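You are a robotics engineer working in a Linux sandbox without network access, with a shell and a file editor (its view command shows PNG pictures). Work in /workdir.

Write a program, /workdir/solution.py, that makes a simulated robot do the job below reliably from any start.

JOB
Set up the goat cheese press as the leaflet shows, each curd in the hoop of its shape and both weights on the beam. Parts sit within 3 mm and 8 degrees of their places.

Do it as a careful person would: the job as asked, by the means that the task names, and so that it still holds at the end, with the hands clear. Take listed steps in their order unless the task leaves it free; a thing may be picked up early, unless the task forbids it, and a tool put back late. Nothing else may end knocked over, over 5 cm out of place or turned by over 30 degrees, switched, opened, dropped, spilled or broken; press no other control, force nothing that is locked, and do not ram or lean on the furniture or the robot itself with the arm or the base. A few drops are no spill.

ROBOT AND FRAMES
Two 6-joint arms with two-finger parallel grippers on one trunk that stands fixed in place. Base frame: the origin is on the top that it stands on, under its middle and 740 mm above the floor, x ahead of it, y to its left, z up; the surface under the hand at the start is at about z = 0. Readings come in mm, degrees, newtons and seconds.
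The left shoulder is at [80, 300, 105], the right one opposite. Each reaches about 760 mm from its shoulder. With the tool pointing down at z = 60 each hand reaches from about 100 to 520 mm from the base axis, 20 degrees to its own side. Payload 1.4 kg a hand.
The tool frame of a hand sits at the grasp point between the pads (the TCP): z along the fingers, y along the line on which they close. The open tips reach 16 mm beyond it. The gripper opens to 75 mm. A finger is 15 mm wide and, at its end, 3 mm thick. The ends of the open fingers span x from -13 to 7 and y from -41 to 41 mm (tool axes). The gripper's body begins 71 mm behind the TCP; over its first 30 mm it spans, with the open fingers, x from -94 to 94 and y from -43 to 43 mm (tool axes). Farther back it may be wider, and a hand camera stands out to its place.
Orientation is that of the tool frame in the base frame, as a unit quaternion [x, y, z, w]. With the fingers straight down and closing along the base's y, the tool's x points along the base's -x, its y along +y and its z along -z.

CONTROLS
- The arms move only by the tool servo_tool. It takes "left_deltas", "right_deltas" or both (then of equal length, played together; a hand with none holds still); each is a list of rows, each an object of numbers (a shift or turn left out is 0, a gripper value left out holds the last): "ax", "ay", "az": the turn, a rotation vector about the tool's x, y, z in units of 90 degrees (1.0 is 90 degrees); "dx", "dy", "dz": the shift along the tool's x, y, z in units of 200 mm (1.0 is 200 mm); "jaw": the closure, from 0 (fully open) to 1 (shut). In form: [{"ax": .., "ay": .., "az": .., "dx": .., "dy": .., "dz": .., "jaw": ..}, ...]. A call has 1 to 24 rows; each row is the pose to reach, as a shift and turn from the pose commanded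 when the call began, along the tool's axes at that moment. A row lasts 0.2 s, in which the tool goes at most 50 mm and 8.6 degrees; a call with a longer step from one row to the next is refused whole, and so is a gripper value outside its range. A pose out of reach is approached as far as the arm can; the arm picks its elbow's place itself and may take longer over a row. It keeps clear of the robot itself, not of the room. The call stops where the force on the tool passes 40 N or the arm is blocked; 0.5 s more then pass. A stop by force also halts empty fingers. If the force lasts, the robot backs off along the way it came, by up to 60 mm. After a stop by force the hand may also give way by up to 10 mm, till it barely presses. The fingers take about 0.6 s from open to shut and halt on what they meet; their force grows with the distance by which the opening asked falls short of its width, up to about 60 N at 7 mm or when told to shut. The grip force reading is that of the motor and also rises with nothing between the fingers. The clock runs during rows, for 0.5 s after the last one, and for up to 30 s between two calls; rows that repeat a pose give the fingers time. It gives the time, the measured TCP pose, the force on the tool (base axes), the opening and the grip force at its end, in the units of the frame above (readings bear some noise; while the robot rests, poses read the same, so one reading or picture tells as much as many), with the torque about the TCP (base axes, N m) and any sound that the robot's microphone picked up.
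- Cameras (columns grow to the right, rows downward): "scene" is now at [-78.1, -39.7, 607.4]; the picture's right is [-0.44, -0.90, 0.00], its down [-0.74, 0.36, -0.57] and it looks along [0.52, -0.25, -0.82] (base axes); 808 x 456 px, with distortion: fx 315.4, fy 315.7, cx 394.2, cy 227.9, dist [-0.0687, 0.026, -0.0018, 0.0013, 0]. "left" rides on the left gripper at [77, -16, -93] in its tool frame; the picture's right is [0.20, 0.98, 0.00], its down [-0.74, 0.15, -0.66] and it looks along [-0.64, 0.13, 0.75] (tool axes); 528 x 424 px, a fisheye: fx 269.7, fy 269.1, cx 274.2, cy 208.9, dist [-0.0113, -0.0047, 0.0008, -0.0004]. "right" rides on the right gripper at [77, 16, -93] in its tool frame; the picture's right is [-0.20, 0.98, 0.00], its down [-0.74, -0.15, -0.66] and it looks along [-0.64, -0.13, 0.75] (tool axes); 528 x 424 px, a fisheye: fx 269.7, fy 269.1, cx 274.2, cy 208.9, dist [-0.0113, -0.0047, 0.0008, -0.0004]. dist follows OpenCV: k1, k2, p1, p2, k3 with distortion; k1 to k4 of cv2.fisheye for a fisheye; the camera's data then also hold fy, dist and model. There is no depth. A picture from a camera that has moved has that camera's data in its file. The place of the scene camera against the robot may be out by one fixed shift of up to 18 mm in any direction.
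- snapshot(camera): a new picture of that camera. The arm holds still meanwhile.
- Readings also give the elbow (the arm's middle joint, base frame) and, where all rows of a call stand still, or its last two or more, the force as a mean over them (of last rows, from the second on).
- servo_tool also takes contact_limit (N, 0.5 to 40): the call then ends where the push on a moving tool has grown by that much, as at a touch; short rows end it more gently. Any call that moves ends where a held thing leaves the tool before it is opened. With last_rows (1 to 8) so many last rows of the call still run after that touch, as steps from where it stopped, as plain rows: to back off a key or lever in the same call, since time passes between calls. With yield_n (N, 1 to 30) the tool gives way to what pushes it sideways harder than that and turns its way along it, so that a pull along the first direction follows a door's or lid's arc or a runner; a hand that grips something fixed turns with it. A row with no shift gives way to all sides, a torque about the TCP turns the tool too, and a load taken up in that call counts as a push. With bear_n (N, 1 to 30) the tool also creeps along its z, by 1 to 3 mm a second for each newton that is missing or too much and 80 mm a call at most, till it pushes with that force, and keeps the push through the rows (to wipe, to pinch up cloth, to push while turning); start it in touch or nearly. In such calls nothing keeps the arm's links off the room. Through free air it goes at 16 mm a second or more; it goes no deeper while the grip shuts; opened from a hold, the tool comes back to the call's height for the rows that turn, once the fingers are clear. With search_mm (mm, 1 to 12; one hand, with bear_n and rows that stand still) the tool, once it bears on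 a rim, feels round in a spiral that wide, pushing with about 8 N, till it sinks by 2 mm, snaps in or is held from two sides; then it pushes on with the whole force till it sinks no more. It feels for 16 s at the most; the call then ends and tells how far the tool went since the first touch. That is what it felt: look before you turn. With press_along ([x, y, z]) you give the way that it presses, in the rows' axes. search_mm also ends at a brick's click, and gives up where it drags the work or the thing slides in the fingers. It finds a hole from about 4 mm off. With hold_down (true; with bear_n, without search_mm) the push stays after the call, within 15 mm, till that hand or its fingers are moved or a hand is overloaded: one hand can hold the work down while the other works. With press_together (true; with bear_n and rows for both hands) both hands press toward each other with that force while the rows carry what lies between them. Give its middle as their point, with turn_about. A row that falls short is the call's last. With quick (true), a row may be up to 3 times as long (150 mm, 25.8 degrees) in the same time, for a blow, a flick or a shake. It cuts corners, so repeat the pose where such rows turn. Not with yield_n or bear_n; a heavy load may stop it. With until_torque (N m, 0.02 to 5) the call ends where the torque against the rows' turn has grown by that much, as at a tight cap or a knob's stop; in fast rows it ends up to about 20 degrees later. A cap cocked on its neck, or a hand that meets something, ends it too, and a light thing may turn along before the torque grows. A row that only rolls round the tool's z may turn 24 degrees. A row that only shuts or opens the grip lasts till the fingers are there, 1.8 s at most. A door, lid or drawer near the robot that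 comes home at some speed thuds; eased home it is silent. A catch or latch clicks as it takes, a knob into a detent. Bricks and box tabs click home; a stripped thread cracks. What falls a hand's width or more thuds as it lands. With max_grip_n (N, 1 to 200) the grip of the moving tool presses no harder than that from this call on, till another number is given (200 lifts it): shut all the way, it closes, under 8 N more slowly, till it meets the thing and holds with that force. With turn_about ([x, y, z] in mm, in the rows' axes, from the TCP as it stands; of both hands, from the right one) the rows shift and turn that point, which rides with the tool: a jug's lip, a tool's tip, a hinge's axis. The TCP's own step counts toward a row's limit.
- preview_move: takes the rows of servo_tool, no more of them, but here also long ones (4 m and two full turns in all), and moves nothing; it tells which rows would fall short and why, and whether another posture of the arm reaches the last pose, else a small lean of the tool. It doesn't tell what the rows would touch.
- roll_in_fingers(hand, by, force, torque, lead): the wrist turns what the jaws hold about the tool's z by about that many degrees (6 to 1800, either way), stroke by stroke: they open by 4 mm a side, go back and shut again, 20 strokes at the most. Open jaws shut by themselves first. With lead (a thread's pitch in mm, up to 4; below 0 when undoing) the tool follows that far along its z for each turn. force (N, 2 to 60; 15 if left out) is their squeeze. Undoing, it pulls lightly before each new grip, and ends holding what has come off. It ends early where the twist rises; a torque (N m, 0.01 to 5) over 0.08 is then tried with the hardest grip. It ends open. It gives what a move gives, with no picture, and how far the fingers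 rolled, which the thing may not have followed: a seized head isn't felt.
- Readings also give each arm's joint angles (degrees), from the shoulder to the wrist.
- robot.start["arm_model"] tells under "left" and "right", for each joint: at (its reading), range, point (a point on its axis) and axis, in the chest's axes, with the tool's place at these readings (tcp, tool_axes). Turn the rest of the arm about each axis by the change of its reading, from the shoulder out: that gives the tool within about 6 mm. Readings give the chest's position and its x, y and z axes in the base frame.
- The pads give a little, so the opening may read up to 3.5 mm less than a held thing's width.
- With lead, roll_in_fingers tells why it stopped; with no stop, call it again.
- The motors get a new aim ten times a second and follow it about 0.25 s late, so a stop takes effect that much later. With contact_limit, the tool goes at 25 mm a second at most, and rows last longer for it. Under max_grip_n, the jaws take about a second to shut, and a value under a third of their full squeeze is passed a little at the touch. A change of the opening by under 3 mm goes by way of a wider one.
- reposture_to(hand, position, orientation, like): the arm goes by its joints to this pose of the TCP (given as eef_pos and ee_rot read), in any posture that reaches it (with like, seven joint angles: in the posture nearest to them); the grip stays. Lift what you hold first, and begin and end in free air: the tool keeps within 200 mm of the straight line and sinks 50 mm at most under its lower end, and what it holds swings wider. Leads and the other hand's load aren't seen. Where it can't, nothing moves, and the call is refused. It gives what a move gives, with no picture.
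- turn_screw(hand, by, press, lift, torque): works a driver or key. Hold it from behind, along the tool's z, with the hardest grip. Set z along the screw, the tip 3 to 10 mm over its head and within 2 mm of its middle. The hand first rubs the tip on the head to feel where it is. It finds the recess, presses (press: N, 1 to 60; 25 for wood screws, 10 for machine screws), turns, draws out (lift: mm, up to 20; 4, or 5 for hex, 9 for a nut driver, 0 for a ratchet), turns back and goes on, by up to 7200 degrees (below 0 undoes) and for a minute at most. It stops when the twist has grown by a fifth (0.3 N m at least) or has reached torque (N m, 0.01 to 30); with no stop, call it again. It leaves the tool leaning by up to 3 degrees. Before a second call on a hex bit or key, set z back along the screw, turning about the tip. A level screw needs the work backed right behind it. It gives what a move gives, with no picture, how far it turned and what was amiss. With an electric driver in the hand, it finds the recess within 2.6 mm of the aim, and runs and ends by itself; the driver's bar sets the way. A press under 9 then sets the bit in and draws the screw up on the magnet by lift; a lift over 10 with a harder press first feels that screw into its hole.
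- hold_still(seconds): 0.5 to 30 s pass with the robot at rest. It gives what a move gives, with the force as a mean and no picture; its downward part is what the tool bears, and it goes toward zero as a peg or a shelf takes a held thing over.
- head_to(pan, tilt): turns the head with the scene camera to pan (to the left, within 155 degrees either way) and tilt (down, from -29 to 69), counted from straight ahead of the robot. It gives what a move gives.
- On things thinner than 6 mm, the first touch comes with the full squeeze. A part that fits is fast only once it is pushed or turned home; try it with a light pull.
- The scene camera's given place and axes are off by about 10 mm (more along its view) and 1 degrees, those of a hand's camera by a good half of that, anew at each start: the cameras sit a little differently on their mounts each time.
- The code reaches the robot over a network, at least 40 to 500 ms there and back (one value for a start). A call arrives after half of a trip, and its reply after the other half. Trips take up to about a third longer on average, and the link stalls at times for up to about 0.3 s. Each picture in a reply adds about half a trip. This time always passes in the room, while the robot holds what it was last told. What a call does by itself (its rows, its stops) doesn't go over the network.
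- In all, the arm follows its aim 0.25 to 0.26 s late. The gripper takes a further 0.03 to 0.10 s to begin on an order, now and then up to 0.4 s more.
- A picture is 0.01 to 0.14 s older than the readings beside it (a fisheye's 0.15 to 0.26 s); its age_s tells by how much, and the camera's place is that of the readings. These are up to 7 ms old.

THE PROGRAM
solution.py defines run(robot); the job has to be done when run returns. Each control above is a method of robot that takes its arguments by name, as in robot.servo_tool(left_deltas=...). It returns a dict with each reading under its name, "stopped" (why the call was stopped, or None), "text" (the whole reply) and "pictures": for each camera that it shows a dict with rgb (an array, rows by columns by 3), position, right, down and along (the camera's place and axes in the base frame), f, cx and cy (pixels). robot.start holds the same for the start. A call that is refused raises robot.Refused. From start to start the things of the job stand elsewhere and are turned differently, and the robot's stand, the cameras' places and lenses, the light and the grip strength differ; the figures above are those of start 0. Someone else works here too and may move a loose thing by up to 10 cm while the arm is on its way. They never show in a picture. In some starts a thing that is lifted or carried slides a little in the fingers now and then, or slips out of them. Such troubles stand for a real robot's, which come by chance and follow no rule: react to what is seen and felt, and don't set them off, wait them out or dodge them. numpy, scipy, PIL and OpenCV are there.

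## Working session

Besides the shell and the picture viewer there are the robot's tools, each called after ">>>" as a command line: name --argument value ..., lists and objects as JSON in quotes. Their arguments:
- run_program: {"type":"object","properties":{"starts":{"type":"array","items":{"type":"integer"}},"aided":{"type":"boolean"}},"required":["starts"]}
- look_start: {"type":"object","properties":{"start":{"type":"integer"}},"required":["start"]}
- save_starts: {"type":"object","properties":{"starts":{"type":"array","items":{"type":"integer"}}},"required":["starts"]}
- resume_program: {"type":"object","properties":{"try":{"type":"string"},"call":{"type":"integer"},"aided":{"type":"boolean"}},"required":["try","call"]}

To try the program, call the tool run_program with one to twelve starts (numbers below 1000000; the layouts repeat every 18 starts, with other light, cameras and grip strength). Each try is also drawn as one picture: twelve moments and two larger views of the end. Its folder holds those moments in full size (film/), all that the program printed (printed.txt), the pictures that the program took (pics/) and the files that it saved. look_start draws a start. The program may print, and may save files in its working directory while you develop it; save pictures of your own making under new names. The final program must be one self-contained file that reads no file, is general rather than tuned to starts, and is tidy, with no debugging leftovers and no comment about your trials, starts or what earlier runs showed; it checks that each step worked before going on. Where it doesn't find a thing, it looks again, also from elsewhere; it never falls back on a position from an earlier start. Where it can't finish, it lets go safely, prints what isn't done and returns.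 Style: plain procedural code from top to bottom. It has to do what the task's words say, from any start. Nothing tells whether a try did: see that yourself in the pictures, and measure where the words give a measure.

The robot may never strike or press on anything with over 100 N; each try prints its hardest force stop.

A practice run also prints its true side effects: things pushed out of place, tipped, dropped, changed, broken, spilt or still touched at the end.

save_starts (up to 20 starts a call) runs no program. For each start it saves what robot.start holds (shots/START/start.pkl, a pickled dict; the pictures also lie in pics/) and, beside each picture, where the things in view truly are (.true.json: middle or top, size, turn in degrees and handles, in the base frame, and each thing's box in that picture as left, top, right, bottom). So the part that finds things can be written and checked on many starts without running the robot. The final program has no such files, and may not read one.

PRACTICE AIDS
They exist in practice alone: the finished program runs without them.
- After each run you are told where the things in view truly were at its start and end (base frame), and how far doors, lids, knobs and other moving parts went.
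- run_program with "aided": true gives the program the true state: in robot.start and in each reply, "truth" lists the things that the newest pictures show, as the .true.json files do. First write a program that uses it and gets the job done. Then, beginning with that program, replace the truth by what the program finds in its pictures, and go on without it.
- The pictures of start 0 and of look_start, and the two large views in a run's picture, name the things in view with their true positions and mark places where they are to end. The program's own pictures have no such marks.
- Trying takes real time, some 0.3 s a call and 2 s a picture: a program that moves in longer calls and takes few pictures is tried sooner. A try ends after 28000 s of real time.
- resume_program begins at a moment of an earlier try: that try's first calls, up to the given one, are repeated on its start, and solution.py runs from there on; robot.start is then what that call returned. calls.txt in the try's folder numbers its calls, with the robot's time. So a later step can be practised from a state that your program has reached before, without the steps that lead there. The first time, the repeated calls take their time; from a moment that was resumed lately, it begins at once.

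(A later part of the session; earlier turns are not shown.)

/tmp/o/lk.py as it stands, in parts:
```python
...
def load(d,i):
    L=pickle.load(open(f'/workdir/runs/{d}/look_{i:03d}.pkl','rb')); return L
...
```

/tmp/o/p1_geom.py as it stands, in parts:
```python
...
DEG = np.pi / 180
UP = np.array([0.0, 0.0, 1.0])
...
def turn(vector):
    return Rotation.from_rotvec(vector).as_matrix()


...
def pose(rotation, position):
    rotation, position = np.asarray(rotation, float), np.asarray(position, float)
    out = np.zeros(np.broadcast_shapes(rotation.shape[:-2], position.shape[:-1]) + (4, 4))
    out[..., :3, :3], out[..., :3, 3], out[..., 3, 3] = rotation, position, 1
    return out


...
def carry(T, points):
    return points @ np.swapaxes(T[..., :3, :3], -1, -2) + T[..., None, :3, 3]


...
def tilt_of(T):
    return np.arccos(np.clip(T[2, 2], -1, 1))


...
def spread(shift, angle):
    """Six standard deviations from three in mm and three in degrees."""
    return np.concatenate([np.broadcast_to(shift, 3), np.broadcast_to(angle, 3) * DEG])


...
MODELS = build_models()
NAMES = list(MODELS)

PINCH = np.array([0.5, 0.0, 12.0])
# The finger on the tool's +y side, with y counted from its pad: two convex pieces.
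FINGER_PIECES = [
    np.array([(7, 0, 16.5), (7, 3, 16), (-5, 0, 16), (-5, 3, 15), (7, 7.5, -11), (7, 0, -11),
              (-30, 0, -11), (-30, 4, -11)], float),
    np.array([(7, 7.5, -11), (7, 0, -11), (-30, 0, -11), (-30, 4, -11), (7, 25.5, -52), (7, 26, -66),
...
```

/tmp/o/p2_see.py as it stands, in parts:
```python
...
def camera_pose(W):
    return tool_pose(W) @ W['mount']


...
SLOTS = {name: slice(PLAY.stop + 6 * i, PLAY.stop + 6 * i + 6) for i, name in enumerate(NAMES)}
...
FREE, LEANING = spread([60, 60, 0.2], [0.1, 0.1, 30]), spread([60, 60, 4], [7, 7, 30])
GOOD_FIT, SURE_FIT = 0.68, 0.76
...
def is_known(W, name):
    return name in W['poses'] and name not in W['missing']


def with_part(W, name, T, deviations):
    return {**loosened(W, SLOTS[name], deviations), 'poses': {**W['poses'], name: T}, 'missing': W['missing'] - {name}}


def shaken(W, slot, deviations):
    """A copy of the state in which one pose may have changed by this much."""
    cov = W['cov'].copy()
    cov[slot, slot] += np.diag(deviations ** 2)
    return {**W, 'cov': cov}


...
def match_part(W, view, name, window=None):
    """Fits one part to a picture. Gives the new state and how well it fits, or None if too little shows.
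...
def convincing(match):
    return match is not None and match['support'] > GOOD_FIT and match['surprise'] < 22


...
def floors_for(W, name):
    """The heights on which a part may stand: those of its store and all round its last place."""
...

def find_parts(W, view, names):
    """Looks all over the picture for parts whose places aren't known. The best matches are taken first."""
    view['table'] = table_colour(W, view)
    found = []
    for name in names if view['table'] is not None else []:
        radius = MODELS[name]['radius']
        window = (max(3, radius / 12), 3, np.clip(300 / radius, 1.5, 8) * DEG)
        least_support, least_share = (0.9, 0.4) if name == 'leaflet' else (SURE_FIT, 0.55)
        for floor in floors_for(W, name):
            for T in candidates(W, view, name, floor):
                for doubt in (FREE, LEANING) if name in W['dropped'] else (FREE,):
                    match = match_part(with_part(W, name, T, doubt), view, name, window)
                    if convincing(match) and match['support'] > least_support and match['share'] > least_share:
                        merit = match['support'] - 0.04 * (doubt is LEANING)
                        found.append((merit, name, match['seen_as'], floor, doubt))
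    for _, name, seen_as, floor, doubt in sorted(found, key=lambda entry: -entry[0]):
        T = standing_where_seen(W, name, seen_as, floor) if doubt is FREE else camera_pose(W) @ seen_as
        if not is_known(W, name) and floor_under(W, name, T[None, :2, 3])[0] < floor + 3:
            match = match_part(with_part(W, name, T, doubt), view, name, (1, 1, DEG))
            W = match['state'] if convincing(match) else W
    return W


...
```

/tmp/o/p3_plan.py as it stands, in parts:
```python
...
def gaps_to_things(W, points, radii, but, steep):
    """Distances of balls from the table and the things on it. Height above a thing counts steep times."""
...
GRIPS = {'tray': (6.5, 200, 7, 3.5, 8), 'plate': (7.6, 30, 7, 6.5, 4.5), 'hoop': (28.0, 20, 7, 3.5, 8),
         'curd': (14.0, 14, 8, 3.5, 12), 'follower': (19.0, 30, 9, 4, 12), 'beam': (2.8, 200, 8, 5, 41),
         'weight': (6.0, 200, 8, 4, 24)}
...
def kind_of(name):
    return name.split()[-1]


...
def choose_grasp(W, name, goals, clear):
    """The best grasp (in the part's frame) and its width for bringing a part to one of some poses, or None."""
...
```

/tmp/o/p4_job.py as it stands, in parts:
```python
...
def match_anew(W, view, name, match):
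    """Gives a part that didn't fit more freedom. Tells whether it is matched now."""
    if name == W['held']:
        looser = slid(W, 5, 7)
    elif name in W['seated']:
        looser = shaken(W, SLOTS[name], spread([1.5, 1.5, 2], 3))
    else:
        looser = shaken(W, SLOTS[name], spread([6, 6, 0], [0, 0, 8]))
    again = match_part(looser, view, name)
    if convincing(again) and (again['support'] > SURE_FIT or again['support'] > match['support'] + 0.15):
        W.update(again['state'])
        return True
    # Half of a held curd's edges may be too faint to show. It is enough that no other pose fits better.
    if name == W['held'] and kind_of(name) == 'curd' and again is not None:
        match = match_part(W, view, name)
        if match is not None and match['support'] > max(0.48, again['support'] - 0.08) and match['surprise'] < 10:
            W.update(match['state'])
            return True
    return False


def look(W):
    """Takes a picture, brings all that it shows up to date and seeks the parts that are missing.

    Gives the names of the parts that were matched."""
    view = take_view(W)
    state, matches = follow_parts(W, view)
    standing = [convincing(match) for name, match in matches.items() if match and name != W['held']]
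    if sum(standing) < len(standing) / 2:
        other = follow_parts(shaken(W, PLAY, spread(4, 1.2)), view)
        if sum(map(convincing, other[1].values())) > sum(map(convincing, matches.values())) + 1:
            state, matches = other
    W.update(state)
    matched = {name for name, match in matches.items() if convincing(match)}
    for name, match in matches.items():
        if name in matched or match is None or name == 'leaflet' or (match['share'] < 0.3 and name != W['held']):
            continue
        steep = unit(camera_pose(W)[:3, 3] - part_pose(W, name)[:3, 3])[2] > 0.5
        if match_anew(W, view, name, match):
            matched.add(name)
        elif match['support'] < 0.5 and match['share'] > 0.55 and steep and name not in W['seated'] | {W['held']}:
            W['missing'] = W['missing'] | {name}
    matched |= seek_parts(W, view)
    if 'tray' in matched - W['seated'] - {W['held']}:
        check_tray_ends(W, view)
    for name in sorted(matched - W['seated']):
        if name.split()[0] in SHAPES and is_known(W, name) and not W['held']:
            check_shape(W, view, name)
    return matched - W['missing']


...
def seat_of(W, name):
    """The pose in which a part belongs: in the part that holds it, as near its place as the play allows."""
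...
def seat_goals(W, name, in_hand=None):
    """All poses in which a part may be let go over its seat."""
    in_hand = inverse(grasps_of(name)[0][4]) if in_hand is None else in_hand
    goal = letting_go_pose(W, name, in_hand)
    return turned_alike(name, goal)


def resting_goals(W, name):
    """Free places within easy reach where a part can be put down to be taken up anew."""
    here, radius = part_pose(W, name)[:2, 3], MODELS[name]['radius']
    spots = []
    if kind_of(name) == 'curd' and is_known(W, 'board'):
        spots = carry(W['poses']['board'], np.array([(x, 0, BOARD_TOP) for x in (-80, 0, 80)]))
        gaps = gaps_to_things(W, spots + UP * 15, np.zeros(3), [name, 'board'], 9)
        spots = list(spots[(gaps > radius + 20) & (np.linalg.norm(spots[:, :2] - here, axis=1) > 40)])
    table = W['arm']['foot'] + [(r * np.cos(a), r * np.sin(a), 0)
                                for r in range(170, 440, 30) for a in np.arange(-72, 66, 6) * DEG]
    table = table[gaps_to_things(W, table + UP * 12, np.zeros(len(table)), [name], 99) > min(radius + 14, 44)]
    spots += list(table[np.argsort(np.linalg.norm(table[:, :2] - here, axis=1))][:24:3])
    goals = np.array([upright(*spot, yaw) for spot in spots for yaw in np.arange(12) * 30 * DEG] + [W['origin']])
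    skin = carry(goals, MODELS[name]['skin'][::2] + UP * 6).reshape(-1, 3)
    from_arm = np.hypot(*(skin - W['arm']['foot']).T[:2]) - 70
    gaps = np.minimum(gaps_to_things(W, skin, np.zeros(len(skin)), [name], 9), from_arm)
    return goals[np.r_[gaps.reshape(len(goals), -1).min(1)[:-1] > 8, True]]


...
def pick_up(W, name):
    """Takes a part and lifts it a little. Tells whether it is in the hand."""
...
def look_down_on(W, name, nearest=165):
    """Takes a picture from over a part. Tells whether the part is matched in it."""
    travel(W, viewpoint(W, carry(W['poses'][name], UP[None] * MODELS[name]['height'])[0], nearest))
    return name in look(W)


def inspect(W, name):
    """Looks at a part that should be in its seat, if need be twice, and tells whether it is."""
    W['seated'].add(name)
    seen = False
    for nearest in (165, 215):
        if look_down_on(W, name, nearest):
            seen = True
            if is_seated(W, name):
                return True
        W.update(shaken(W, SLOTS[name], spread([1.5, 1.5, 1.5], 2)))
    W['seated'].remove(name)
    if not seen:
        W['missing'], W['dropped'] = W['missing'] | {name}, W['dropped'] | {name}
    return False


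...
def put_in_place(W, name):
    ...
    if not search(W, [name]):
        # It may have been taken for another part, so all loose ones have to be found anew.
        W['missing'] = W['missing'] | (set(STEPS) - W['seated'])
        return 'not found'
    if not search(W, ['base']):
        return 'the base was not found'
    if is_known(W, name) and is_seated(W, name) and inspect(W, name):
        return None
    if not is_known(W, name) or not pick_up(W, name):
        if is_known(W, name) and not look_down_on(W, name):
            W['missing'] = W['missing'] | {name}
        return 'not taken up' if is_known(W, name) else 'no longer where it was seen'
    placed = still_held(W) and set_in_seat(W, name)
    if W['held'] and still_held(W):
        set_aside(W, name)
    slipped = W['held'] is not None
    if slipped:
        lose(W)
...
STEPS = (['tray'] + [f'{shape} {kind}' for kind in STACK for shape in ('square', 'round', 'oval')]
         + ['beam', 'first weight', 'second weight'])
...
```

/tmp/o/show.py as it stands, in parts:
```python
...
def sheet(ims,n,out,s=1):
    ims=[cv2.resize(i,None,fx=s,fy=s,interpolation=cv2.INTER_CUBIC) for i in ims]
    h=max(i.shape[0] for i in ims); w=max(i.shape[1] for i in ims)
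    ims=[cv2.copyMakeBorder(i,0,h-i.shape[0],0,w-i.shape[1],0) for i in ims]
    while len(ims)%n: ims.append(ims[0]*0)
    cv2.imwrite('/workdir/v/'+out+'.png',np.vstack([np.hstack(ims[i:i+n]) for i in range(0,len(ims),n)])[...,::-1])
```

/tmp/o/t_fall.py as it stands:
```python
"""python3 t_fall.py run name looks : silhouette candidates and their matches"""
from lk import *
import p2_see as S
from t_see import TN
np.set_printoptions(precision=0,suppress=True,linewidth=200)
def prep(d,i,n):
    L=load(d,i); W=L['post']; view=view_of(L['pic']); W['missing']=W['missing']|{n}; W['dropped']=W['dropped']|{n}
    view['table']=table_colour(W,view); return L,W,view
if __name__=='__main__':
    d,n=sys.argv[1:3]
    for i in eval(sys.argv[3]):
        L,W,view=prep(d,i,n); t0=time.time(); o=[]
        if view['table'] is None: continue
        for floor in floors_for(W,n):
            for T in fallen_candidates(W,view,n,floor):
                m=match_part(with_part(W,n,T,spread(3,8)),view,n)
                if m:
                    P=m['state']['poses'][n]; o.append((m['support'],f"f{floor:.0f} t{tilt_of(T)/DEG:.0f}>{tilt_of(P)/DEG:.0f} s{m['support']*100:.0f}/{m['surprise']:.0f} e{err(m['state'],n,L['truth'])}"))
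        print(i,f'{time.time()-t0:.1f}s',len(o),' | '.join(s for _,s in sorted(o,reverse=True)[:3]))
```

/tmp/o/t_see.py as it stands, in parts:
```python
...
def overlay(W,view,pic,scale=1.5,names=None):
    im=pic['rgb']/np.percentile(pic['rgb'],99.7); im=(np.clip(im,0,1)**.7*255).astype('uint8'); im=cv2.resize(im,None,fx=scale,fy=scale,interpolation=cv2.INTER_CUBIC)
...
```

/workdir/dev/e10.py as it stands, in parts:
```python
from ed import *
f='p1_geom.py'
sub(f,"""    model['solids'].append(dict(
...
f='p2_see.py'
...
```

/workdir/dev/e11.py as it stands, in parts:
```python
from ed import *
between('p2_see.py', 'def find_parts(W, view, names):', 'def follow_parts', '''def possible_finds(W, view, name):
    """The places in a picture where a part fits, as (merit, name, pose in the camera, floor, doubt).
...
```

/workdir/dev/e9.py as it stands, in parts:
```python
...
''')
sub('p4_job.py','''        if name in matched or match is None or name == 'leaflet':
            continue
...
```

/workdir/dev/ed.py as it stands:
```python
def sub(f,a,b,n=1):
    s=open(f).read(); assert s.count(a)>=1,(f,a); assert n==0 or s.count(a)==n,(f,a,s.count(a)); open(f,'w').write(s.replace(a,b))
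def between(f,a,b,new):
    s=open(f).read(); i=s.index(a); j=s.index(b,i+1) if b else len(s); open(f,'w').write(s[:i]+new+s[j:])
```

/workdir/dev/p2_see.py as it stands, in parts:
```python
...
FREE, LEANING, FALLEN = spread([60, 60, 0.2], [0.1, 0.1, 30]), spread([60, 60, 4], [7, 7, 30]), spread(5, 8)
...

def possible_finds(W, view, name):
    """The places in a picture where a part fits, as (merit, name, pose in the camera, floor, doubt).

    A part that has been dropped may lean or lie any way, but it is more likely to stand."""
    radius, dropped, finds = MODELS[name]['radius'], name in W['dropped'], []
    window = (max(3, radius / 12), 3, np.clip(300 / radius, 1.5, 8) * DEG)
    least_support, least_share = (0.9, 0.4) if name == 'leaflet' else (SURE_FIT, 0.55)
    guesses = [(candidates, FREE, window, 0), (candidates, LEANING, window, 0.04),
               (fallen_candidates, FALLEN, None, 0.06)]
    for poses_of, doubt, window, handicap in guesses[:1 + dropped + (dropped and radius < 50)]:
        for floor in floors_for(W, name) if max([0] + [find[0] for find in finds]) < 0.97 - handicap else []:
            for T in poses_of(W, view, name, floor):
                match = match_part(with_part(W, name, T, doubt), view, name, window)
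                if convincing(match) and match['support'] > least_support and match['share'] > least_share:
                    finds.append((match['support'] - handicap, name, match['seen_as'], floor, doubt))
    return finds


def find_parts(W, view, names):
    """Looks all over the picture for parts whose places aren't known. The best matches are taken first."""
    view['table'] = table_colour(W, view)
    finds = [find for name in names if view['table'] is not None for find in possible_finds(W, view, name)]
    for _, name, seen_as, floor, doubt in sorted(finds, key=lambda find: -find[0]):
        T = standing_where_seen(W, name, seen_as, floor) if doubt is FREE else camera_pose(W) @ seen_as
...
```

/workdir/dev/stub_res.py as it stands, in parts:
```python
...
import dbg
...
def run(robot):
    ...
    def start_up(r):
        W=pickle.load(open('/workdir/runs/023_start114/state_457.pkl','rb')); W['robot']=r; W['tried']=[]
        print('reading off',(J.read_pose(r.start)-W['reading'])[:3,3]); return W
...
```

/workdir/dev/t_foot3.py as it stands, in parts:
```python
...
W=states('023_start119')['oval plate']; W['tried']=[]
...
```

View /workdir/v/a.png

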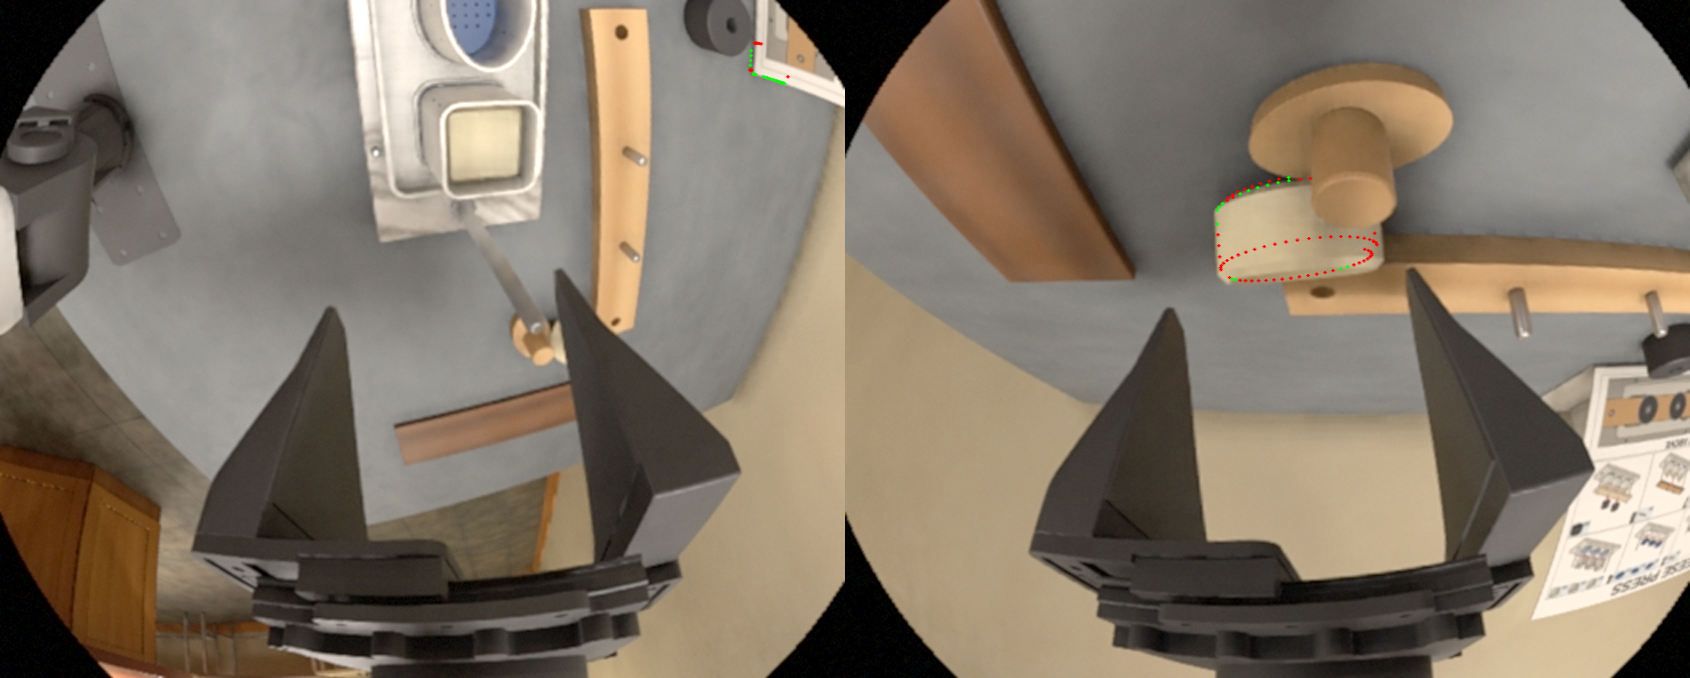

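```bash
cd /workdir/dev; cat > e12.py <<'EOF'
from ed import *
between('p2_see.py', 'def possible_finds(W, view, name):', 'def find_parts', '''def possible_finds(W, view, name):
    """The places in a picture where a part fits, as (merit, name, pose in the camera, floor, doubt).

    A part that has been dropped may lean or lie any way, but it is more likely to stand."""
    radius, finds = MODELS[name]['radius'], []
    least_support, least_share = (0.9, 0.4) if name == 'leaflet' else (SURE_FIT, 0.55)
    near = (max(3, radius / 12), 3, np.clip(300 / radius, 1.5, 8) * DEG)
    guesses = [(candidates, FREE, near, 0)]
    if name in W['dropped']:
        guesses += [(candidates, LEANING, near, 0.04)] + [(fallen_candidates, FALLEN, None, 0.06)] * is_small(name)
    for poses_of, doubt, window, handicap in guesses:
        if any(find[0] > 0.97 - handicap for find in finds):
            break
        for floor in floors_for(W, name):
            for T in poses_of(W, view, name, floor):
                match = match_part(with_part(W, name, T, doubt), view, name, window)
                shown = convincing(match) and match['share'] > (0.7 if doubt is FALLEN else least_share)
                if shown and match['support'] > least_support:
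                    finds.append((match['support'] - handicap, name, match['seen_as'], floor, doubt))
    return finds


''')
sub('p1_geom.py', "NAMES = list(MODELS)\n", '''NAMES = list(MODELS)


def is_small(name):
    return MODELS[name]['radius'] < 50

''')
sub('p4_job.py', '''        looser = shaken(W, SLOTS[name], spread([6, 6, 0], [0, 0, 8]))
''', '''        looser = shaken(W, SLOTS[name], FALLEN if name in W['dropped'] else spread([6, 6, 0], [0, 0, 8]))
''')
sub('p4_job.py', '''    return goals[np.r_[gaps.reshape(len(goals), -1).min(1)[:-1] > 8, True]]
''', '''    free = gaps.reshape(len(goals), -1).min(1)[:-1] > 8
    return goals[np.r_[free, tilt_of(W['origin']) < 5 * DEG or not free.any()]]
''')
sub('p4_job.py', '''def inspect(W, name):
''', '''def find_anew(W, name):
    """How a dropped part lies is hard to tell from afar, so it is sought once more from close by."""
    T, W['missing'] = W['poses'][name], W['missing'] | {name}
    if not look_down_on(W, name):
        W.update(with_part(W, name, T, FALLEN))


def inspect(W, name):
''')
sub('p4_job.py', '''    if not is_known(W, name) or not pick_up(W, name):
''', '''    if is_known(W, name) and name in W['dropped'] and is_small(name):
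        find_anew(W, name)
    if not is_known(W, name) or not pick_up(W, name):
''')
EOF
python3 e12.py; python3 -c "
from p4_job import *
print({n:round(m['radius']) for n,m in MODELS.items()})"
export OMP_NUM_THREADS=1
python3 t_fall2.py 028_start162 "oval curd" "(85,87,88,92,95,98)"
python3 t_fall2.py 024_start126 "oval curd" "range(90,97)"
python3 t_fall2.py 028_start169 "square curd" "range(71,78)"
python3 t_fall2.py 028_start161 "square curd" "range(67,73)"
```

```text
{'leaflet': 257, 'base': 168, 'tray': 128, 'beam': 161, 'board': 132, 'first weight': 29, 'second weight': 29, 'round plate': 31, 'round hoop': 31, 'round curd': 26, 'round follower': 27, 'oval plate': 37, 'oval hoop': 37, 'oval curd': 32, 'oval follower': 33, 'square plate': 35, 'square hoop': 35, 'square curd': 30, 'square follower': 31}Traceback (most recent call last):
  File "/workdir/dev/t_fall2.py", line 7, in <module>
    fs=sorted(possible_finds(W,view,n),key=lambda f:-f[0]); dt=time.time()-t0
              ~~~~~~~~~~~~~~^^^^^^^^^^
  File "/workdir/dev/p2_see.py", line 523, in possible_finds
    guesses += [(candidates, LEANING, near, 0.04)] + [(fallen_candidates, FALLEN, None, 0.06)] * is_small(name)
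                                                     ~~~~~~~~~~~~~~~~~~~~~~~~~~~~~~~~~~~~~~~~~~^~~~~~~~~~~~~~~~
TypeError: can't multiply sequence by non-int of type 'numpy.bool'
Traceback (most recent call last):
  File "/workdir/dev/t_fall2.py", line 7, in <module>
    fs=sorted(possible_finds(W,view,n),key=lambda f:-f[0]); dt=time.time()-t0
              ~~~~~~~~~~~~~~^^^^^^^^^^
  File "/workdir/dev/p2_see.py", line 523, in possible_finds
    guesses += [(candidates, LEANING, near, 0.04)] + [(fallen_candidates, FALLEN, None, 0.06)] * is_small(name)
                                                     ~~~~~~~~~~~~~~~~~~~~~~~~~~~~~~~~~~~~~~~~~~^~~~~~~~~~~~~~~~
TypeError: can't multiply sequence by non-int of type 'numpy.bool'
Traceback (most recent call last):
  File "/workdir/dev/t_fall2.py", line 7, in <module>
    fs=sorted(possible_finds(W,view,n),key=lambda f:-f[0]); dt=time.time()-t0
              ~~~~~~~~~~~~~~^^^^^^^^^^
  File "/workdir/dev/p2_see.py", line 523, in possible_finds
    guesses += [(candidates, LEANING, near, 0.04)] + [(fallen_candidates, FALLEN, None, 0.06)] * is_small(name)
                                                     ~~~~~~~~~~~~~~~~~~~~~~~~~~~~~~~~~~~~~~~~~~^~~~~~~~~~~~~~~~
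TypeError: can't multiply sequence by non-int of type 'numpy.bool'
Traceback (most recent call last):
  File "/workdir/dev/t_fall2.py", line 7, in <module>
    fs=sorted(possible_finds(W,view,n),key=lambda f:-f[0]); dt=time.time()-t0
              ~~~~~~~~~~~~~~^^^^^^^^^^
  File "/workdir/dev/p2_see.py", line 523, in possible_finds
    guesses += [(candidates, LEANING, near, 0.04)] + [(fallen_candidates, FALLEN, None, 0.06)] * is_small(name)
                                                     ~~~~~~~~~~~~~~~~~~~~~~~~~~~~~~~~~~~~~~~~~~^~~~~~~~~~~~~~~~
TypeError: can't multiply sequence by non-int of type 'numpy.bool'
```

```bash
cd /workdir/dev; export OMP_NUM_THREADS=1
for a in "028_start166|oval plate|35" "028_start166|first weight|127" "022_start111|square plate|55" "022_start111|oval hoop|109" "022_start111|first weight|209" "018_start55|round follower|93" "017_start49|round follower|100" "021_start88|round curd|94" "023_start113|second weight|132" "022_start106|first weight|130" "023_start115|oval curd|89"; do IFS='|' read d n i <<< "$a"; echo "== $a"; python3 t_fall2.py $d "$n" "range($i,$i+5)" 2>&1 | cut -c1-130; done
```

```text
== 028_start166|oval plate|35
Traceback (most recent call last):
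  File "/workdir/dev/t_fall2.py", line 7, in <module>
    fs=sorted(possible_finds(W,view,n),key=lambda f:-f[0]); dt=time.time()-t0
              ~~~~~~~~~~~~~~^^^^^^^^^^
  File "/workdir/dev/p2_see.py", line 523, in possible_finds
    guesses += [(candidates, LEANING, near, 0.04)] + [(fallen_candidates, FALLEN, None, 0.06)] * is_small(name)
                                                     ~~~~~~~~~~~~~~~~~~~~~~~~~~~~~~~~~~~~~~~~~~^~~~~~~~~~~~~~~~
TypeError: can't multiply sequence by non-int of type 'numpy.bool'
== 028_start166|first weight|127
Traceback (most recent call last):
  File "/workdir/dev/t_fall2.py", line 7, in <module>
    fs=sorted(possible_finds(W,view,n),key=lambda f:-f[0]); dt=time.time()-t0
              ~~~~~~~~~~~~~~^^^^^^^^^^
  File "/workdir/dev/p2_see.py", line 523, in possible_finds
    guesses += [(candidates, LEANING, near, 0.04)] + [(fallen_candidates, FALLEN, None, 0.06)] * is_small(name)
                                                     ~~~~~~~~~~~~~~~~~~~~~~~~~~~~~~~~~~~~~~~~~~^~~~~~~~~~~~~~~~
TypeError: can't multiply sequence by non-int of type 'numpy.bool'
== 022_start111|square plate|55
Traceback (most recent call last):
  File "/workdir/dev/t_fall2.py", line 7, in <module>
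    fs=sorted(possible_finds(W,view,n),key=lambda f:-f[0]); dt=time.time()-t0
              ~~~~~~~~~~~~~~^^^^^^^^^^
  File "/workdir/dev/p2_see.py", line 523, in possible_finds
    guesses += [(candidates, LEANING, near, 0.04)] + [(fallen_candidates, FALLEN, None, 0.06)] * is_small(name)
                                                     ~~~~~~~~~~~~~~~~~~~~~~~~~~~~~~~~~~~~~~~~~~^~~~~~~~~~~~~~~~
TypeError: can't multiply sequence by non-int of type 'numpy.bool'
== 022_start111|oval hoop|109
Traceback (most recent call last):
  File "/workdir/dev/t_fall2.py", line 7, in <module>
    fs=sorted(possible_finds(W,view,n),key=lambda f:-f[0]); dt=time.time()-t0
              ~~~~~~~~~~~~~~^^^^^^^^^^
  File "/workdir/dev/p2_see.py", line 523, in possible_finds
    guesses += [(candidates, LEANING, near, 0.04)] + [(fallen_candidates, FALLEN, None, 0.06)] * is_small(name)
                                                     ~~~~~~~~~~~~~~~~~~~~~~~~~~~~~~~~~~~~~~~~~~^~~~~~~~~~~~~~~~
TypeError: can't multiply sequence by non-int of type 'numpy.bool'
== 022_start111|first weight|209
Traceback (most recent call last):
  File "/workdir/dev/t_fall2.py", line 7, in <module>
    fs=sorted(possible_finds(W,view,n),key=lambda f:-f[0]); dt=time.time()-t0
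              ~~~~~~~~~~~~~~^^^^^^^^^^
  File "/workdir/dev/p2_see.py", line 523, in possible_finds
    guesses += [(candidates, LEANING, near, 0.04)] + [(fallen_candidates, FALLEN, None, 0.06)] * is_small(name)
                                                     ~~~~~~~~~~~~~~~~~~~~~~~~~~~~~~~~~~~~~~~~~~^~~~~~~~~~~~~~~~
TypeError: can't multiply sequence by non-int of type 'numpy.bool'
== 018_start55|round follower|93
Traceback (most recent call last):
  File "/workdir/dev/t_fall2.py", line 7, in <module>
    fs=sorted(possible_finds(W,view,n),key=lambda f:-f[0]); dt=time.time()-t0
              ~~~~~~~~~~~~~~^^^^^^^^^^
  File "/workdir/dev/p2_see.py", line 523, in possible_finds
    guesses += [(candidates, LEANING, near, 0.04)] + [(fallen_candidates, FALLEN, None, 0.06)] * is_small(name)
                                                     ~~~~~~~~~~~~~~~~~~~~~~~~~~~~~~~~~~~~~~~~~~^~~~~~~~~~~~~~~~
TypeError: can't multiply sequence by non-int of type 'numpy.bool'
== 017_start49|round follower|100
Traceback (most recent call last):
  File "/workdir/dev/t_fall2.py", line 7, in <module>
    fs=sorted(possible_finds(W,view,n),key=lambda f:-f[0]); dt=time.time()-t0
              ~~~~~~~~~~~~~~^^^^^^^^^^
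  File "/workdir/dev/p2_see.py", line 523, in possible_finds
    guesses += [(candidates, LEANING, near, 0.04)] + [(fallen_candidates, FALLEN, None, 0.06)] * is_small(name)
                                                     ~~~~~~~~~~~~~~~~~~~~~~~~~~~~~~~~~~~~~~~~~~^~~~~~~~~~~~~~~~
TypeError: can't multiply sequence by non-int of type 'numpy.bool'
== 021_start88|round curd|94
Traceback (most recent call last):
  File "/workdir/dev/t_fall2.py", line 7, in <module>
    fs=sorted(possible_finds(W,view,n),key=lambda f:-f[0]); dt=time.time()-t0
              ~~~~~~~~~~~~~~^^^^^^^^^^
  File "/workdir/dev/p2_see.py", line 523, in possible_finds
    guesses += [(candidates, LEANING, near, 0.04)] + [(fallen_candidates, FALLEN, None, 0.06)] * is_small(name)
                                                     ~~~~~~~~~~~~~~~~~~~~~~~~~~~~~~~~~~~~~~~~~~^~~~~~~~~~~~~~~~
TypeError: can't multiply sequence by non-int of type 'numpy.bool'
== 023_start113|second weight|132
Traceback (most recent call last):
  File "/workdir/dev/t_fall2.py", line 7, in <module>
    fs=sorted(possible_finds(W,view,n),key=lambda f:-f[0]); dt=time.time()-t0
              ~~~~~~~~~~~~~~^^^^^^^^^^
  File "/workdir/dev/p2_see.py", line 523, in possible_finds
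    guesses += [(candidates, LEANING, near, 0.04)] + [(fallen_candidates, FALLEN, None, 0.06)] * is_small(name)
                                                     ~~~~~~~~~~~~~~~~~~~~~~~~~~~~~~~~~~~~~~~~~~^~~~~~~~~~~~~~~~
TypeError: can't multiply sequence by non-int of type 'numpy.bool'
== 022_start106|first weight|130
Traceback (most recent call last):
  File "/workdir/dev/t_fall2.py", line 7, in <module>
    fs=sorted(possible_finds(W,view,n),key=lambda f:-f[0]); dt=time.time()-t0
              ~~~~~~~~~~~~~~^^^^^^^^^^
  File "/workdir/dev/p2_see.py", line 523, in possible_finds
    guesses += [(candidates, LEANING, near, 0.04)] + [(fallen_candidates, FALLEN, None, 0.06)] * is_small(name)
                                                     ~~~~~~~~~~~~~~~~~~~~~~~~~~~~~~~~~~~~~~~~~~^~~~~~~~~~~~~~~~
TypeError: can't multiply sequence by non-int of type 'numpy.bool'
== 023_start115|oval curd|89
Traceback (most recent call last):
  File "/workdir/dev/t_fall2.py", line 7, in <module>
    fs=sorted(possible_finds(W,view,n),key=lambda f:-f[0]); dt=time.time()-t0
              ~~~~~~~~~~~~~~^^^^^^^^^^
  File "/workdir/dev/p2_see.py", line 523, in possible_finds
    guesses += [(candidates, LEANING, near, 0.04)] + [(fallen_candidates, FALLEN, None, 0.06)] * is_small(name)
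                                                     ~~~~~~~~~~~~~~~~~~~~~~~~~~~~~~~~~~~~~~~~~~^~~~~~~~~~~~~~~~
TypeError: can't multiply sequence by non-int of type 'numpy.bool'
```

```bash
cd /workdir/dev; export OMP_NUM_THREADS=1; python3 - <<'EOF'
from ed import *
sub('p2_see.py','''        guesses += [(candidates, LEANING, near, 0.04)] + [(fallen_candidates, FALLEN, None, 0.06)] * is_small(name)
''','''        guesses.append((candidates, LEANING, near, 0.04))
    if name in W['dropped'] and is_small(name):
        guesses.append((fallen_candidates, FALLEN, None, 0.06))
''')
EOF
python3 t_fall2.py 028_start162 "oval curd" "(85,87,88,92,95,98)" 2>&1 | tail -8 || exit
for a in "024_start126|oval curd|90" "028_start169|square curd|71" "028_start161|square curd|67" "028_start166|oval plate|35" "028_start166|first weight|127" "022_start111|square plate|55" "022_start111|oval hoop|109" "022_start111|first weight|209" "018_start55|round follower|93" "017_start49|round follower|100" "021_start88|round curd|94" "023_start113|second weight|132" "022_start106|first weight|130" "023_start115|oval curd|89"; do IFS='|' read d n i <<< "$a"; echo "== $a"; python3 t_fall2.py $d "$n" "range($i,$i+4)" 2>&1 | tail -4| cut -c1-130; done
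```

```text
85 6.3s d244 true tilt [25] t26 e[-34.  -8.   0.  -8.] ['FALL87', 'FALL87']
87 5.3s d476 true tilt [25] t26 e[-33. -14.  -2.  -6.] ['FALL88', 'FALL88', 'FALL87']
88 3.6s d422 true tilt [25] t25 e[-33. -10.  -1.  -8.] ['FALL85', 'FALL80', 'FALL77']
92 3.6s d441 true tilt [25] not found []
95 4.7s d179 true tilt [25] t25 e[-33.  -8.   0.  -8.] ['FALL84', 'FALL83']
98 4.8s d182 true tilt [25] not found []
== 024_start126|oval curd|90
90 4.3s d234 true tilt [11] t19 e[-55. -14.   3.  -7.] ['FALL89']
91 3.9s d419 true tilt [11] t12 e[-52. -18.  -0.  -8.] ['FALL80']
92 4.2s d544 true tilt [11] t13 e[-52. -20.  -2.  -8.] ['FALL77', 'FALL77', 'LEAN74']
93 3.6s d491 true tilt [11] t12 e[-52. -19.  -1.  -8.] ['LEAN77', 'FALL75', 'FALL71']
== 028_start169|square curd|71
71 1.2s d196 true tilt [13] t14 e[12.  8.  0. -0.] ['LEAN93']
72 3.8s d169 true tilt [13] not found []
73 5.0s d128 true tilt [13] not found []
74 1.3s d124 true tilt [13] not found []
== 028_start161|square curd|67
67 2.1s d261 true tilt [0] t0 e[-5.  4. -0. -0.] ['FREE84', 'LEAN83', 'FALL82']
68 0.3s d161 true tilt [0] t0 e[-5.  4.  0.  0.] ['FREE93']
69 2.1s d134 true tilt [0] t0 e[-5.  4.  0.  0.] ['FREE82', 'LEAN77']
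70 1.2s d131 true tilt [0] not found []
== 028_start166|oval plate|35
35 0.7s d217 true tilt [0] t0 e[-13.  -5.  -1.  -1.] ['FREE100']
36 0.8s d165 true tilt [0] t0 e[-13.  -5.  -1.  -1.] ['FREE100']
37 0.7s d142 true tilt [0] t0 e[-13.  -5.  -1.  -1.] ['FREE100']
38 1.1s d135 true tilt [0] not found []
== 028_start166|first weight|127
127 1.1s d233 true tilt [0, 0] not found []
128 0.1s d417 true tilt [0, 0] t0 e[-5. -7. -1.  0.] ['FREE96']
129 1.6s d159 true tilt [0, 0] not found []
130 1.3s d130 true tilt [0, 0] not found []
== 022_start111|square plate|55
55 0.3s d175 true tilt [0] t0 e[-5. -7. -1.  1.] ['FREE100']
56 0.3s d156 true tilt [0] t0 e[-6. -6. -1.  1.] ['FREE100']
57 0.3s d131 true tilt [0] t0 e[-6. -6. -1.  1.] ['FREE100']
58 0.5s d126 true tilt [0] not found []
== 022_start111|oval hoop|109
109 2.3s d243 true tilt [0] not found []
110 2.4s d303 true tilt [0] t0 e[-6. -6.  0.  1.] ['FREE84', 'LEAN83', 'FALL80']
111 2.7s d161 true tilt [0] t0 e[-6. -6.  0.  2.] ['FREE89', 'LEAN85']
112 2.4s d129 true tilt [0] t0 e[-6. -6.  0.  2.] ['FREE88', 'LEAN78']
== 022_start111|first weight|209
209 1.2s d519 true tilt [0, 0] not found []
210 0.2s d575 true tilt [0] t0 e[ 121. -561.   -1.    0.] ['FREE98']
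211 1.2s d534 true tilt [0, 0] not found []
212 1.0s d529 true tilt [0, 0] not found []
== 018_start55|round follower|93
93 0.1s d189 true tilt [0] t0 e[15. -7. -0.  0.] ['FREE94']
94 0.2s d164 true tilt [0] t0 e[15. -7. -0.  0.] ['FREE92', 'LEAN88']
95 0.1s d136 true tilt [0] t0 e[15. -7. -0.  0.] ['FREE97']
96 0.3s d132 true tilt [0] not found []
== 017_start49|round follower|100
100 0.2s d241 true tilt [0] t0 e[-5. -3. -0.  0.] ['FREE93']
101 1.1s d183 true tilt [0] t0 e[-5. -3. -0.  0.] ['FREE85', 'LEAN83', 'FALL83']
102 0.4s d155 true tilt [0] t0 e[-5. -3. -0.  0.] ['FREE92', 'LEAN88']
103 0.4s d153 true tilt [0] not found []
== 021_start88|round curd|94
94 1.0s d248 true tilt [0] t0 e[-0.  1.  0.  0.] ['FREE92']
95 0.8s d162 true tilt [0] t0 e[-0.  1.  0.  0.] ['FREE93', 'LEAN88']
96 0.8s d137 true tilt [0] t0 e[-0.  1.  0.  0.] ['FREE93', 'LEAN88']
97 0.8s d134 true tilt [0] not found []
== 023_start113|second weight|132
132 0.1s d193 true tilt [0] t0 e[ 4.  5. -1.  0.] ['FREE94']
133 1.5s d151 true tilt [0] t0 e[ 5.  6. -1.  0.] ['LEAN89']
134 1.0s d120 true tilt [0] not found []
135 0.5s d118 true tilt [1] not found []
== 022_start106|first weight|130
130 1.4s d440 true tilt [0, 0] not found []
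131 0.1s d506 true tilt [0] t0 e[  42. -453.   -1.    0.] ['FREE99']
132 1.2s d440 true tilt [0, 0] not found []
133 1.0s d431 true tilt [0, 0] not found []
== 023_start115|oval curd|89
89 0.7s d190 true tilt [0] t0 e[14. 11. -0.  0.] ['FREE95', 'FREE95']
90 0.6s d164 true tilt [0] t0 e[ 97. 350.  -8.  78.] ['FREE93', 'FREE93', 'FREE93']
91 4.7s d121 true tilt [0] not found []
92 2.3s d120 true tilt [1] not found []
```

```bash
cd /workdir/dev; grep -n -E "^ L(89|90|91) " ../runs/023_start115/dbg.txt | cut -c1-220; OMP_NUM_THREADS=1 python3 - <<'EOF'
from t_fall import *
n='oval curd'; ims=[]
for d,n,i in (('023_start115',n,90),('022_start111','first weight',210)):
    L,W,view=prep(d,i,n)
    W2=find_parts(W,view,[n])
    print(i,is_known(W2,n),W2['poses'][n][:3,3],W['poses'][n][:3,3],[(round(f[0],2),f[3],(camera_pose(W)@f[2])[:3,3]) for f in possible_finds(W,view,n)])
    ims.append(overlay(W2,view,L['pic'],1.6,names=[n]))
sheet(ims,2,'a')
EOF
```

```text
621: L89 boa77/0 sw100/3 bea100/1 new oc  play [-0.1 0.1 0.4] tool [450.1 -685.0 106.5]
629: L90 oc93/5 bea100/2 sw100/2 boa100/1   play [1.0 -0.6 -0.1] tool [465.7 -707.7 71.5]
634: L91 oc84/2 boa100/5 bea100/0 sw90/2   play [0.2 -0.6 -0.5] tool [500.9 -701.7 42.0]
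90 True [ 591. -362.    0.] [ 509. -701.    7.] [(np.float64(0.93), 0, array([ 590., -363.,    0.])), (np.float64(0.93), np.float64(7.0), array([ 509., -701.,    7.])), (np.float64(0.93), 8.0, array([ 509., -701.,    8.]))]
210 True [ 562. -465.   -0.] [ 562. -465.   -0.] [(np.float64(0.98), 0, array([ 564., -465.,   -2.]))]
```

View /workdir/v/a.png

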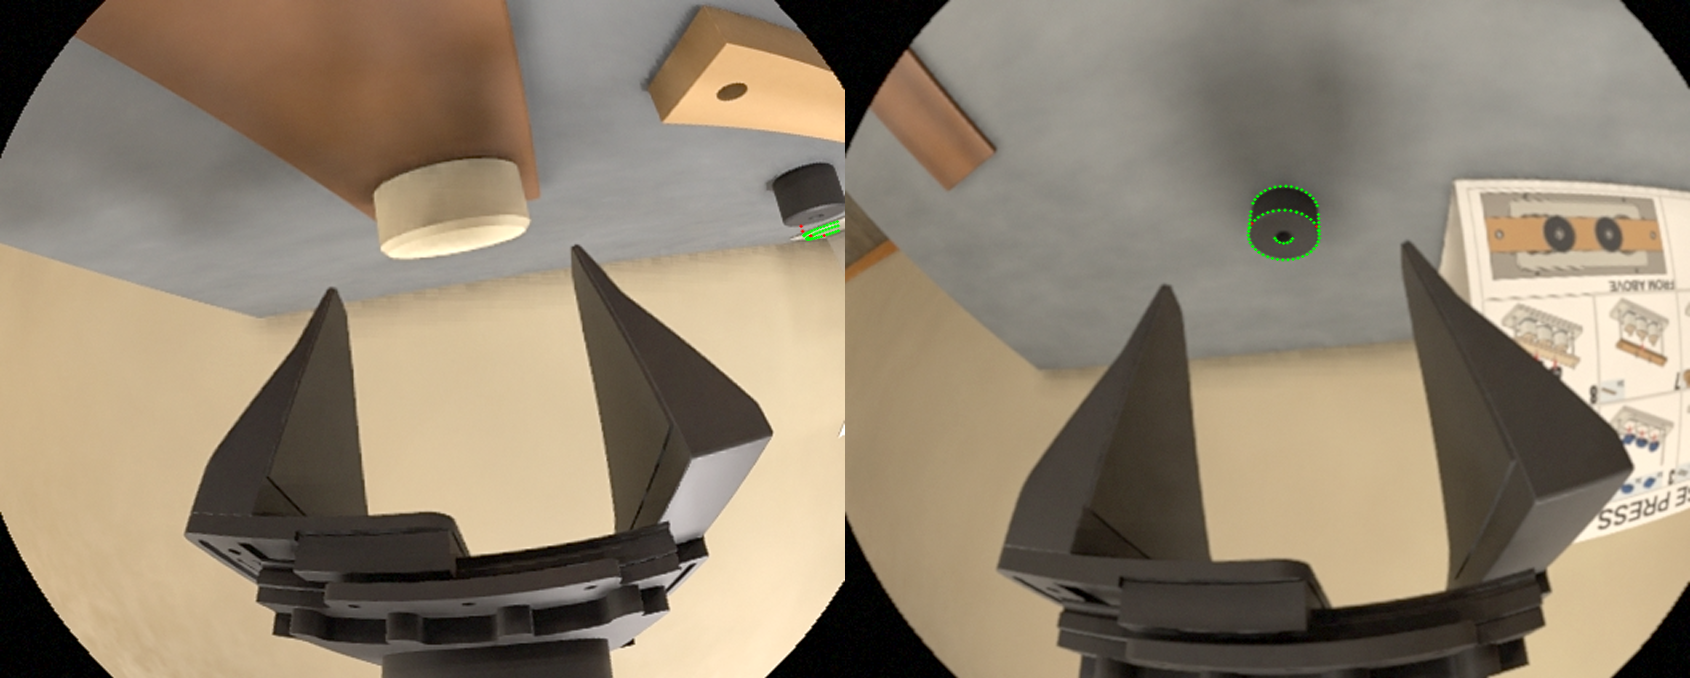

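```bash
cd /workdir/dev; export OMP_NUM_THREADS=1; python3 - <<'EOF'
from ed import *
sub('p2_see.py','''    A part that has been dropped may lean or lie any way, but it is more likely to stand."""''',
'''    A part that has been dropped may lean or lie any way, but it is more likely to stand, and near where it fell."""''')
sub('p2_see.py','''                    finds.append((match['support'] - handicap, name, match['seen_as'], floor, doubt))
''','''                    strayed = np.linalg.norm((T - W['poses'][name])[:2, 3]) / 4000 if name in W['dropped'] else 0
                    finds.append((match['support'] - handicap - strayed, name, match['seen_as'], floor, doubt))
''')
sub('p4_job.py',"for name in sorted(matched - W['seated']):","for name in sorted(matched - W['seated'] - W['dropped']):")
EOF
cat > t_side.py <<'EOF'
"""side-lying parts: is there a grasp?"""
import sys,glob,pickle,re,time,collections
from p4_job import *
import p4_job as J
rng=np.random.default_rng(1); out=collections.defaultdict(collections.Counter)
runs=sorted(glob.glob('../runs/027_start*'))
for it in range(int(sys.argv[1])):
    d=runs[it%12]; fs=sorted(glob.glob(d+'/state_*.pkl'),key=lambda s:int(re.findall(r'(\d+)\.pkl',s)[0]))
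    W=pickle.load(open(fs[rng.choice([4,5,6,7,8,9,7,8,9,14,15])],'rb')); n=[s for s in STEPS if s not in W['seated']][0]
    if kind_of(n) not in ('hoop','curd','weight'): continue
    m=MODELS[n]; a=W['poses'][n][:2,3]; b=seat_of(W,n)[:2,3]
    for _ in range(200):
        p=a+(b-a)*rng.random()+rng.normal(0,45,2)
        R=Rotation.from_euler('ZXZ',[rng.uniform(0,360),90.2,0],degrees=True).as_matrix()
        sk=m['skin']@R.T; T=pose(R,np.r_[p-sk.mean(0)[:2],-sk[:,2].min()])
        pts=carry(T,m['skin'])+UP*3
        if gaps_to_things(W,pts,np.zeros(len(pts)),[n],9).min()>2 and 130<np.hypot(*(p-W['arm']['foot'][:2]))<560: break
    res=[]
    for F in (np.eye(4),pose(turn([0,np.pi,0]),UP*m['height'])):
        W['poses'][n]=W['origin']=T@F; depth=GRIPS[kind_of(n)][4]
        res.append(2 if choose_grasp(W,n,seat_goals(W,n),depth) else 1 if choose_grasp(W,n,resting_goals(W,n),0) else 0)
    out[kind_of(n)]['as seen',res[0]]+=1; out[kind_of(n)]['best',max(res)]+=1
for k,v in out.items(): print(k,sorted(v.items()))
EOF
time python3 t_side.py 150
```

```text
curd [(('as seen', 0), 67), (('as seen', 1), 5), (('as seen', 2), 14), (('best', 0), 54), (('best', 1), 8), (('best', 2), 24)]
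weight [(('as seen', 0), 18), (('as seen', 2), 7), (('best', 0), 13), (('best', 2), 12)]
hoop [(('as seen', 0), 35), (('as seen', 2), 4), (('best', 0), 26), (('best', 1), 3), (('best', 2), 10)]
real	0m14.515s
user	0m14.286s
sys	0m0.176s
```

```bash
cd /workdir/dev; sed -i "s#023_start114/state_457#028_start162/state_349#" stub_res.py; cp stub_res.py ../solution.py; sed -n 345,352p ../runs/028_start162/calls.txt | cut -c1-150
```

```text
345 732.1 s snapshot
346 736.4 s servo_tool
347 736.8 s snapshot
348 740.5 s servo_tool
349 740.9 s snapshot
350 745.8 s servo_tool
351 746.3 s snapshot
352 750.7 s servo_tool
```

>>> resume_program --try "028_start162" --call 349 --aided true

```text
start 162: the program ran to its end; ended at 1186 s after 216 calls; force stops 0; side effects: none; picture: runs/029_start162/film.png
truly, at the start (base frame, mm): cheese press base middle [310.0, -290.0, 76.0], turned -96.0 degrees; whey tray middle [452.0, -115.0, 8.0], turned -89.0 degrees; round drain plate middle [244.0, -54.0, 8.0], turned -67.0 degrees; round cheese hoop middle [137.0, -471.0, 25.0], turned -114.0 degrees; round curd middle [317.0, -724.0, 23.0], turned -87.0 degrees; round follower middle [337.0, 66.0, 20.0], turned -71.0 degrees; oval drain plate middle [239.0, -512.0, 8.0], turned -73.0 degrees; oval cheese hoop middle [231.0, 61.0, 25.0], turned -82.0 degrees; oval curd middle [402.0, -730.0, 23.0], turned -103.0 degrees; oval follower middle [352.0, -586.0, 20.0], turned -73.0 degrees; square drain plate middle [355.0, -68.0, 8.0], turned -84.0 degrees; square cheese hoop middle [357.0, -502.0, 25.0], turned -96.0 degrees; square curd middle [232.0, -719.0, 23.0], turned -90.0 degrees; square follower middle [316.0, 176.0, 20.0], turned -109.0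 degrees; press beam middle [436.0, -454.0, 20.0], turned -87.0 degrees; iron weight middle [459.0, 63.0, 16.0], turned -102.0 degrees
truly, at the end (base frame, mm): cheese press base middle [310.0, -290.0, 76.0], turned -96.0 degrees; whey tray middle [310.0, -290.0, 29.0], turned -96.0 degrees; round drain plate middle [318.0, -212.0, 33.0], turned -168.0 degrees; round cheese hoop middle [318.0, -212.0, 58.0], turned -65.0 degrees; round follower middle [318.0, -211.0, 91.0], turned -100.0 degrees; oval drain plate middle [310.0, -291.0, 33.0], turned 85.0 degrees; oval cheese hoop middle [310.0, -291.0, 58.0], turned -95.0 degrees; oval follower middle [309.0, -291.0, 91.0], turned -95.0 degrees; square drain plate middle [303.0, -367.0, 33.0], turned 174.0 degrees; square cheese hoop middle [303.0, -367.0, 58.0], turned 84.0 degrees; square follower middle [303.0, -367.0, 91.0], turned 174.0 degrees; press beam middle [310.0, -290.0, 131.0], turned 84.0 degrees; iron weight middle [313.0, -245.0, 142.0], turned -115.0 degrees; iron weight middle [305.0, -334.0, 142.0], turned -113.0 degrees
reading off [-0.15849943  0.32976906 -0.37444283]
real 1483 sim 1185.3 calls 216 looks 57
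```

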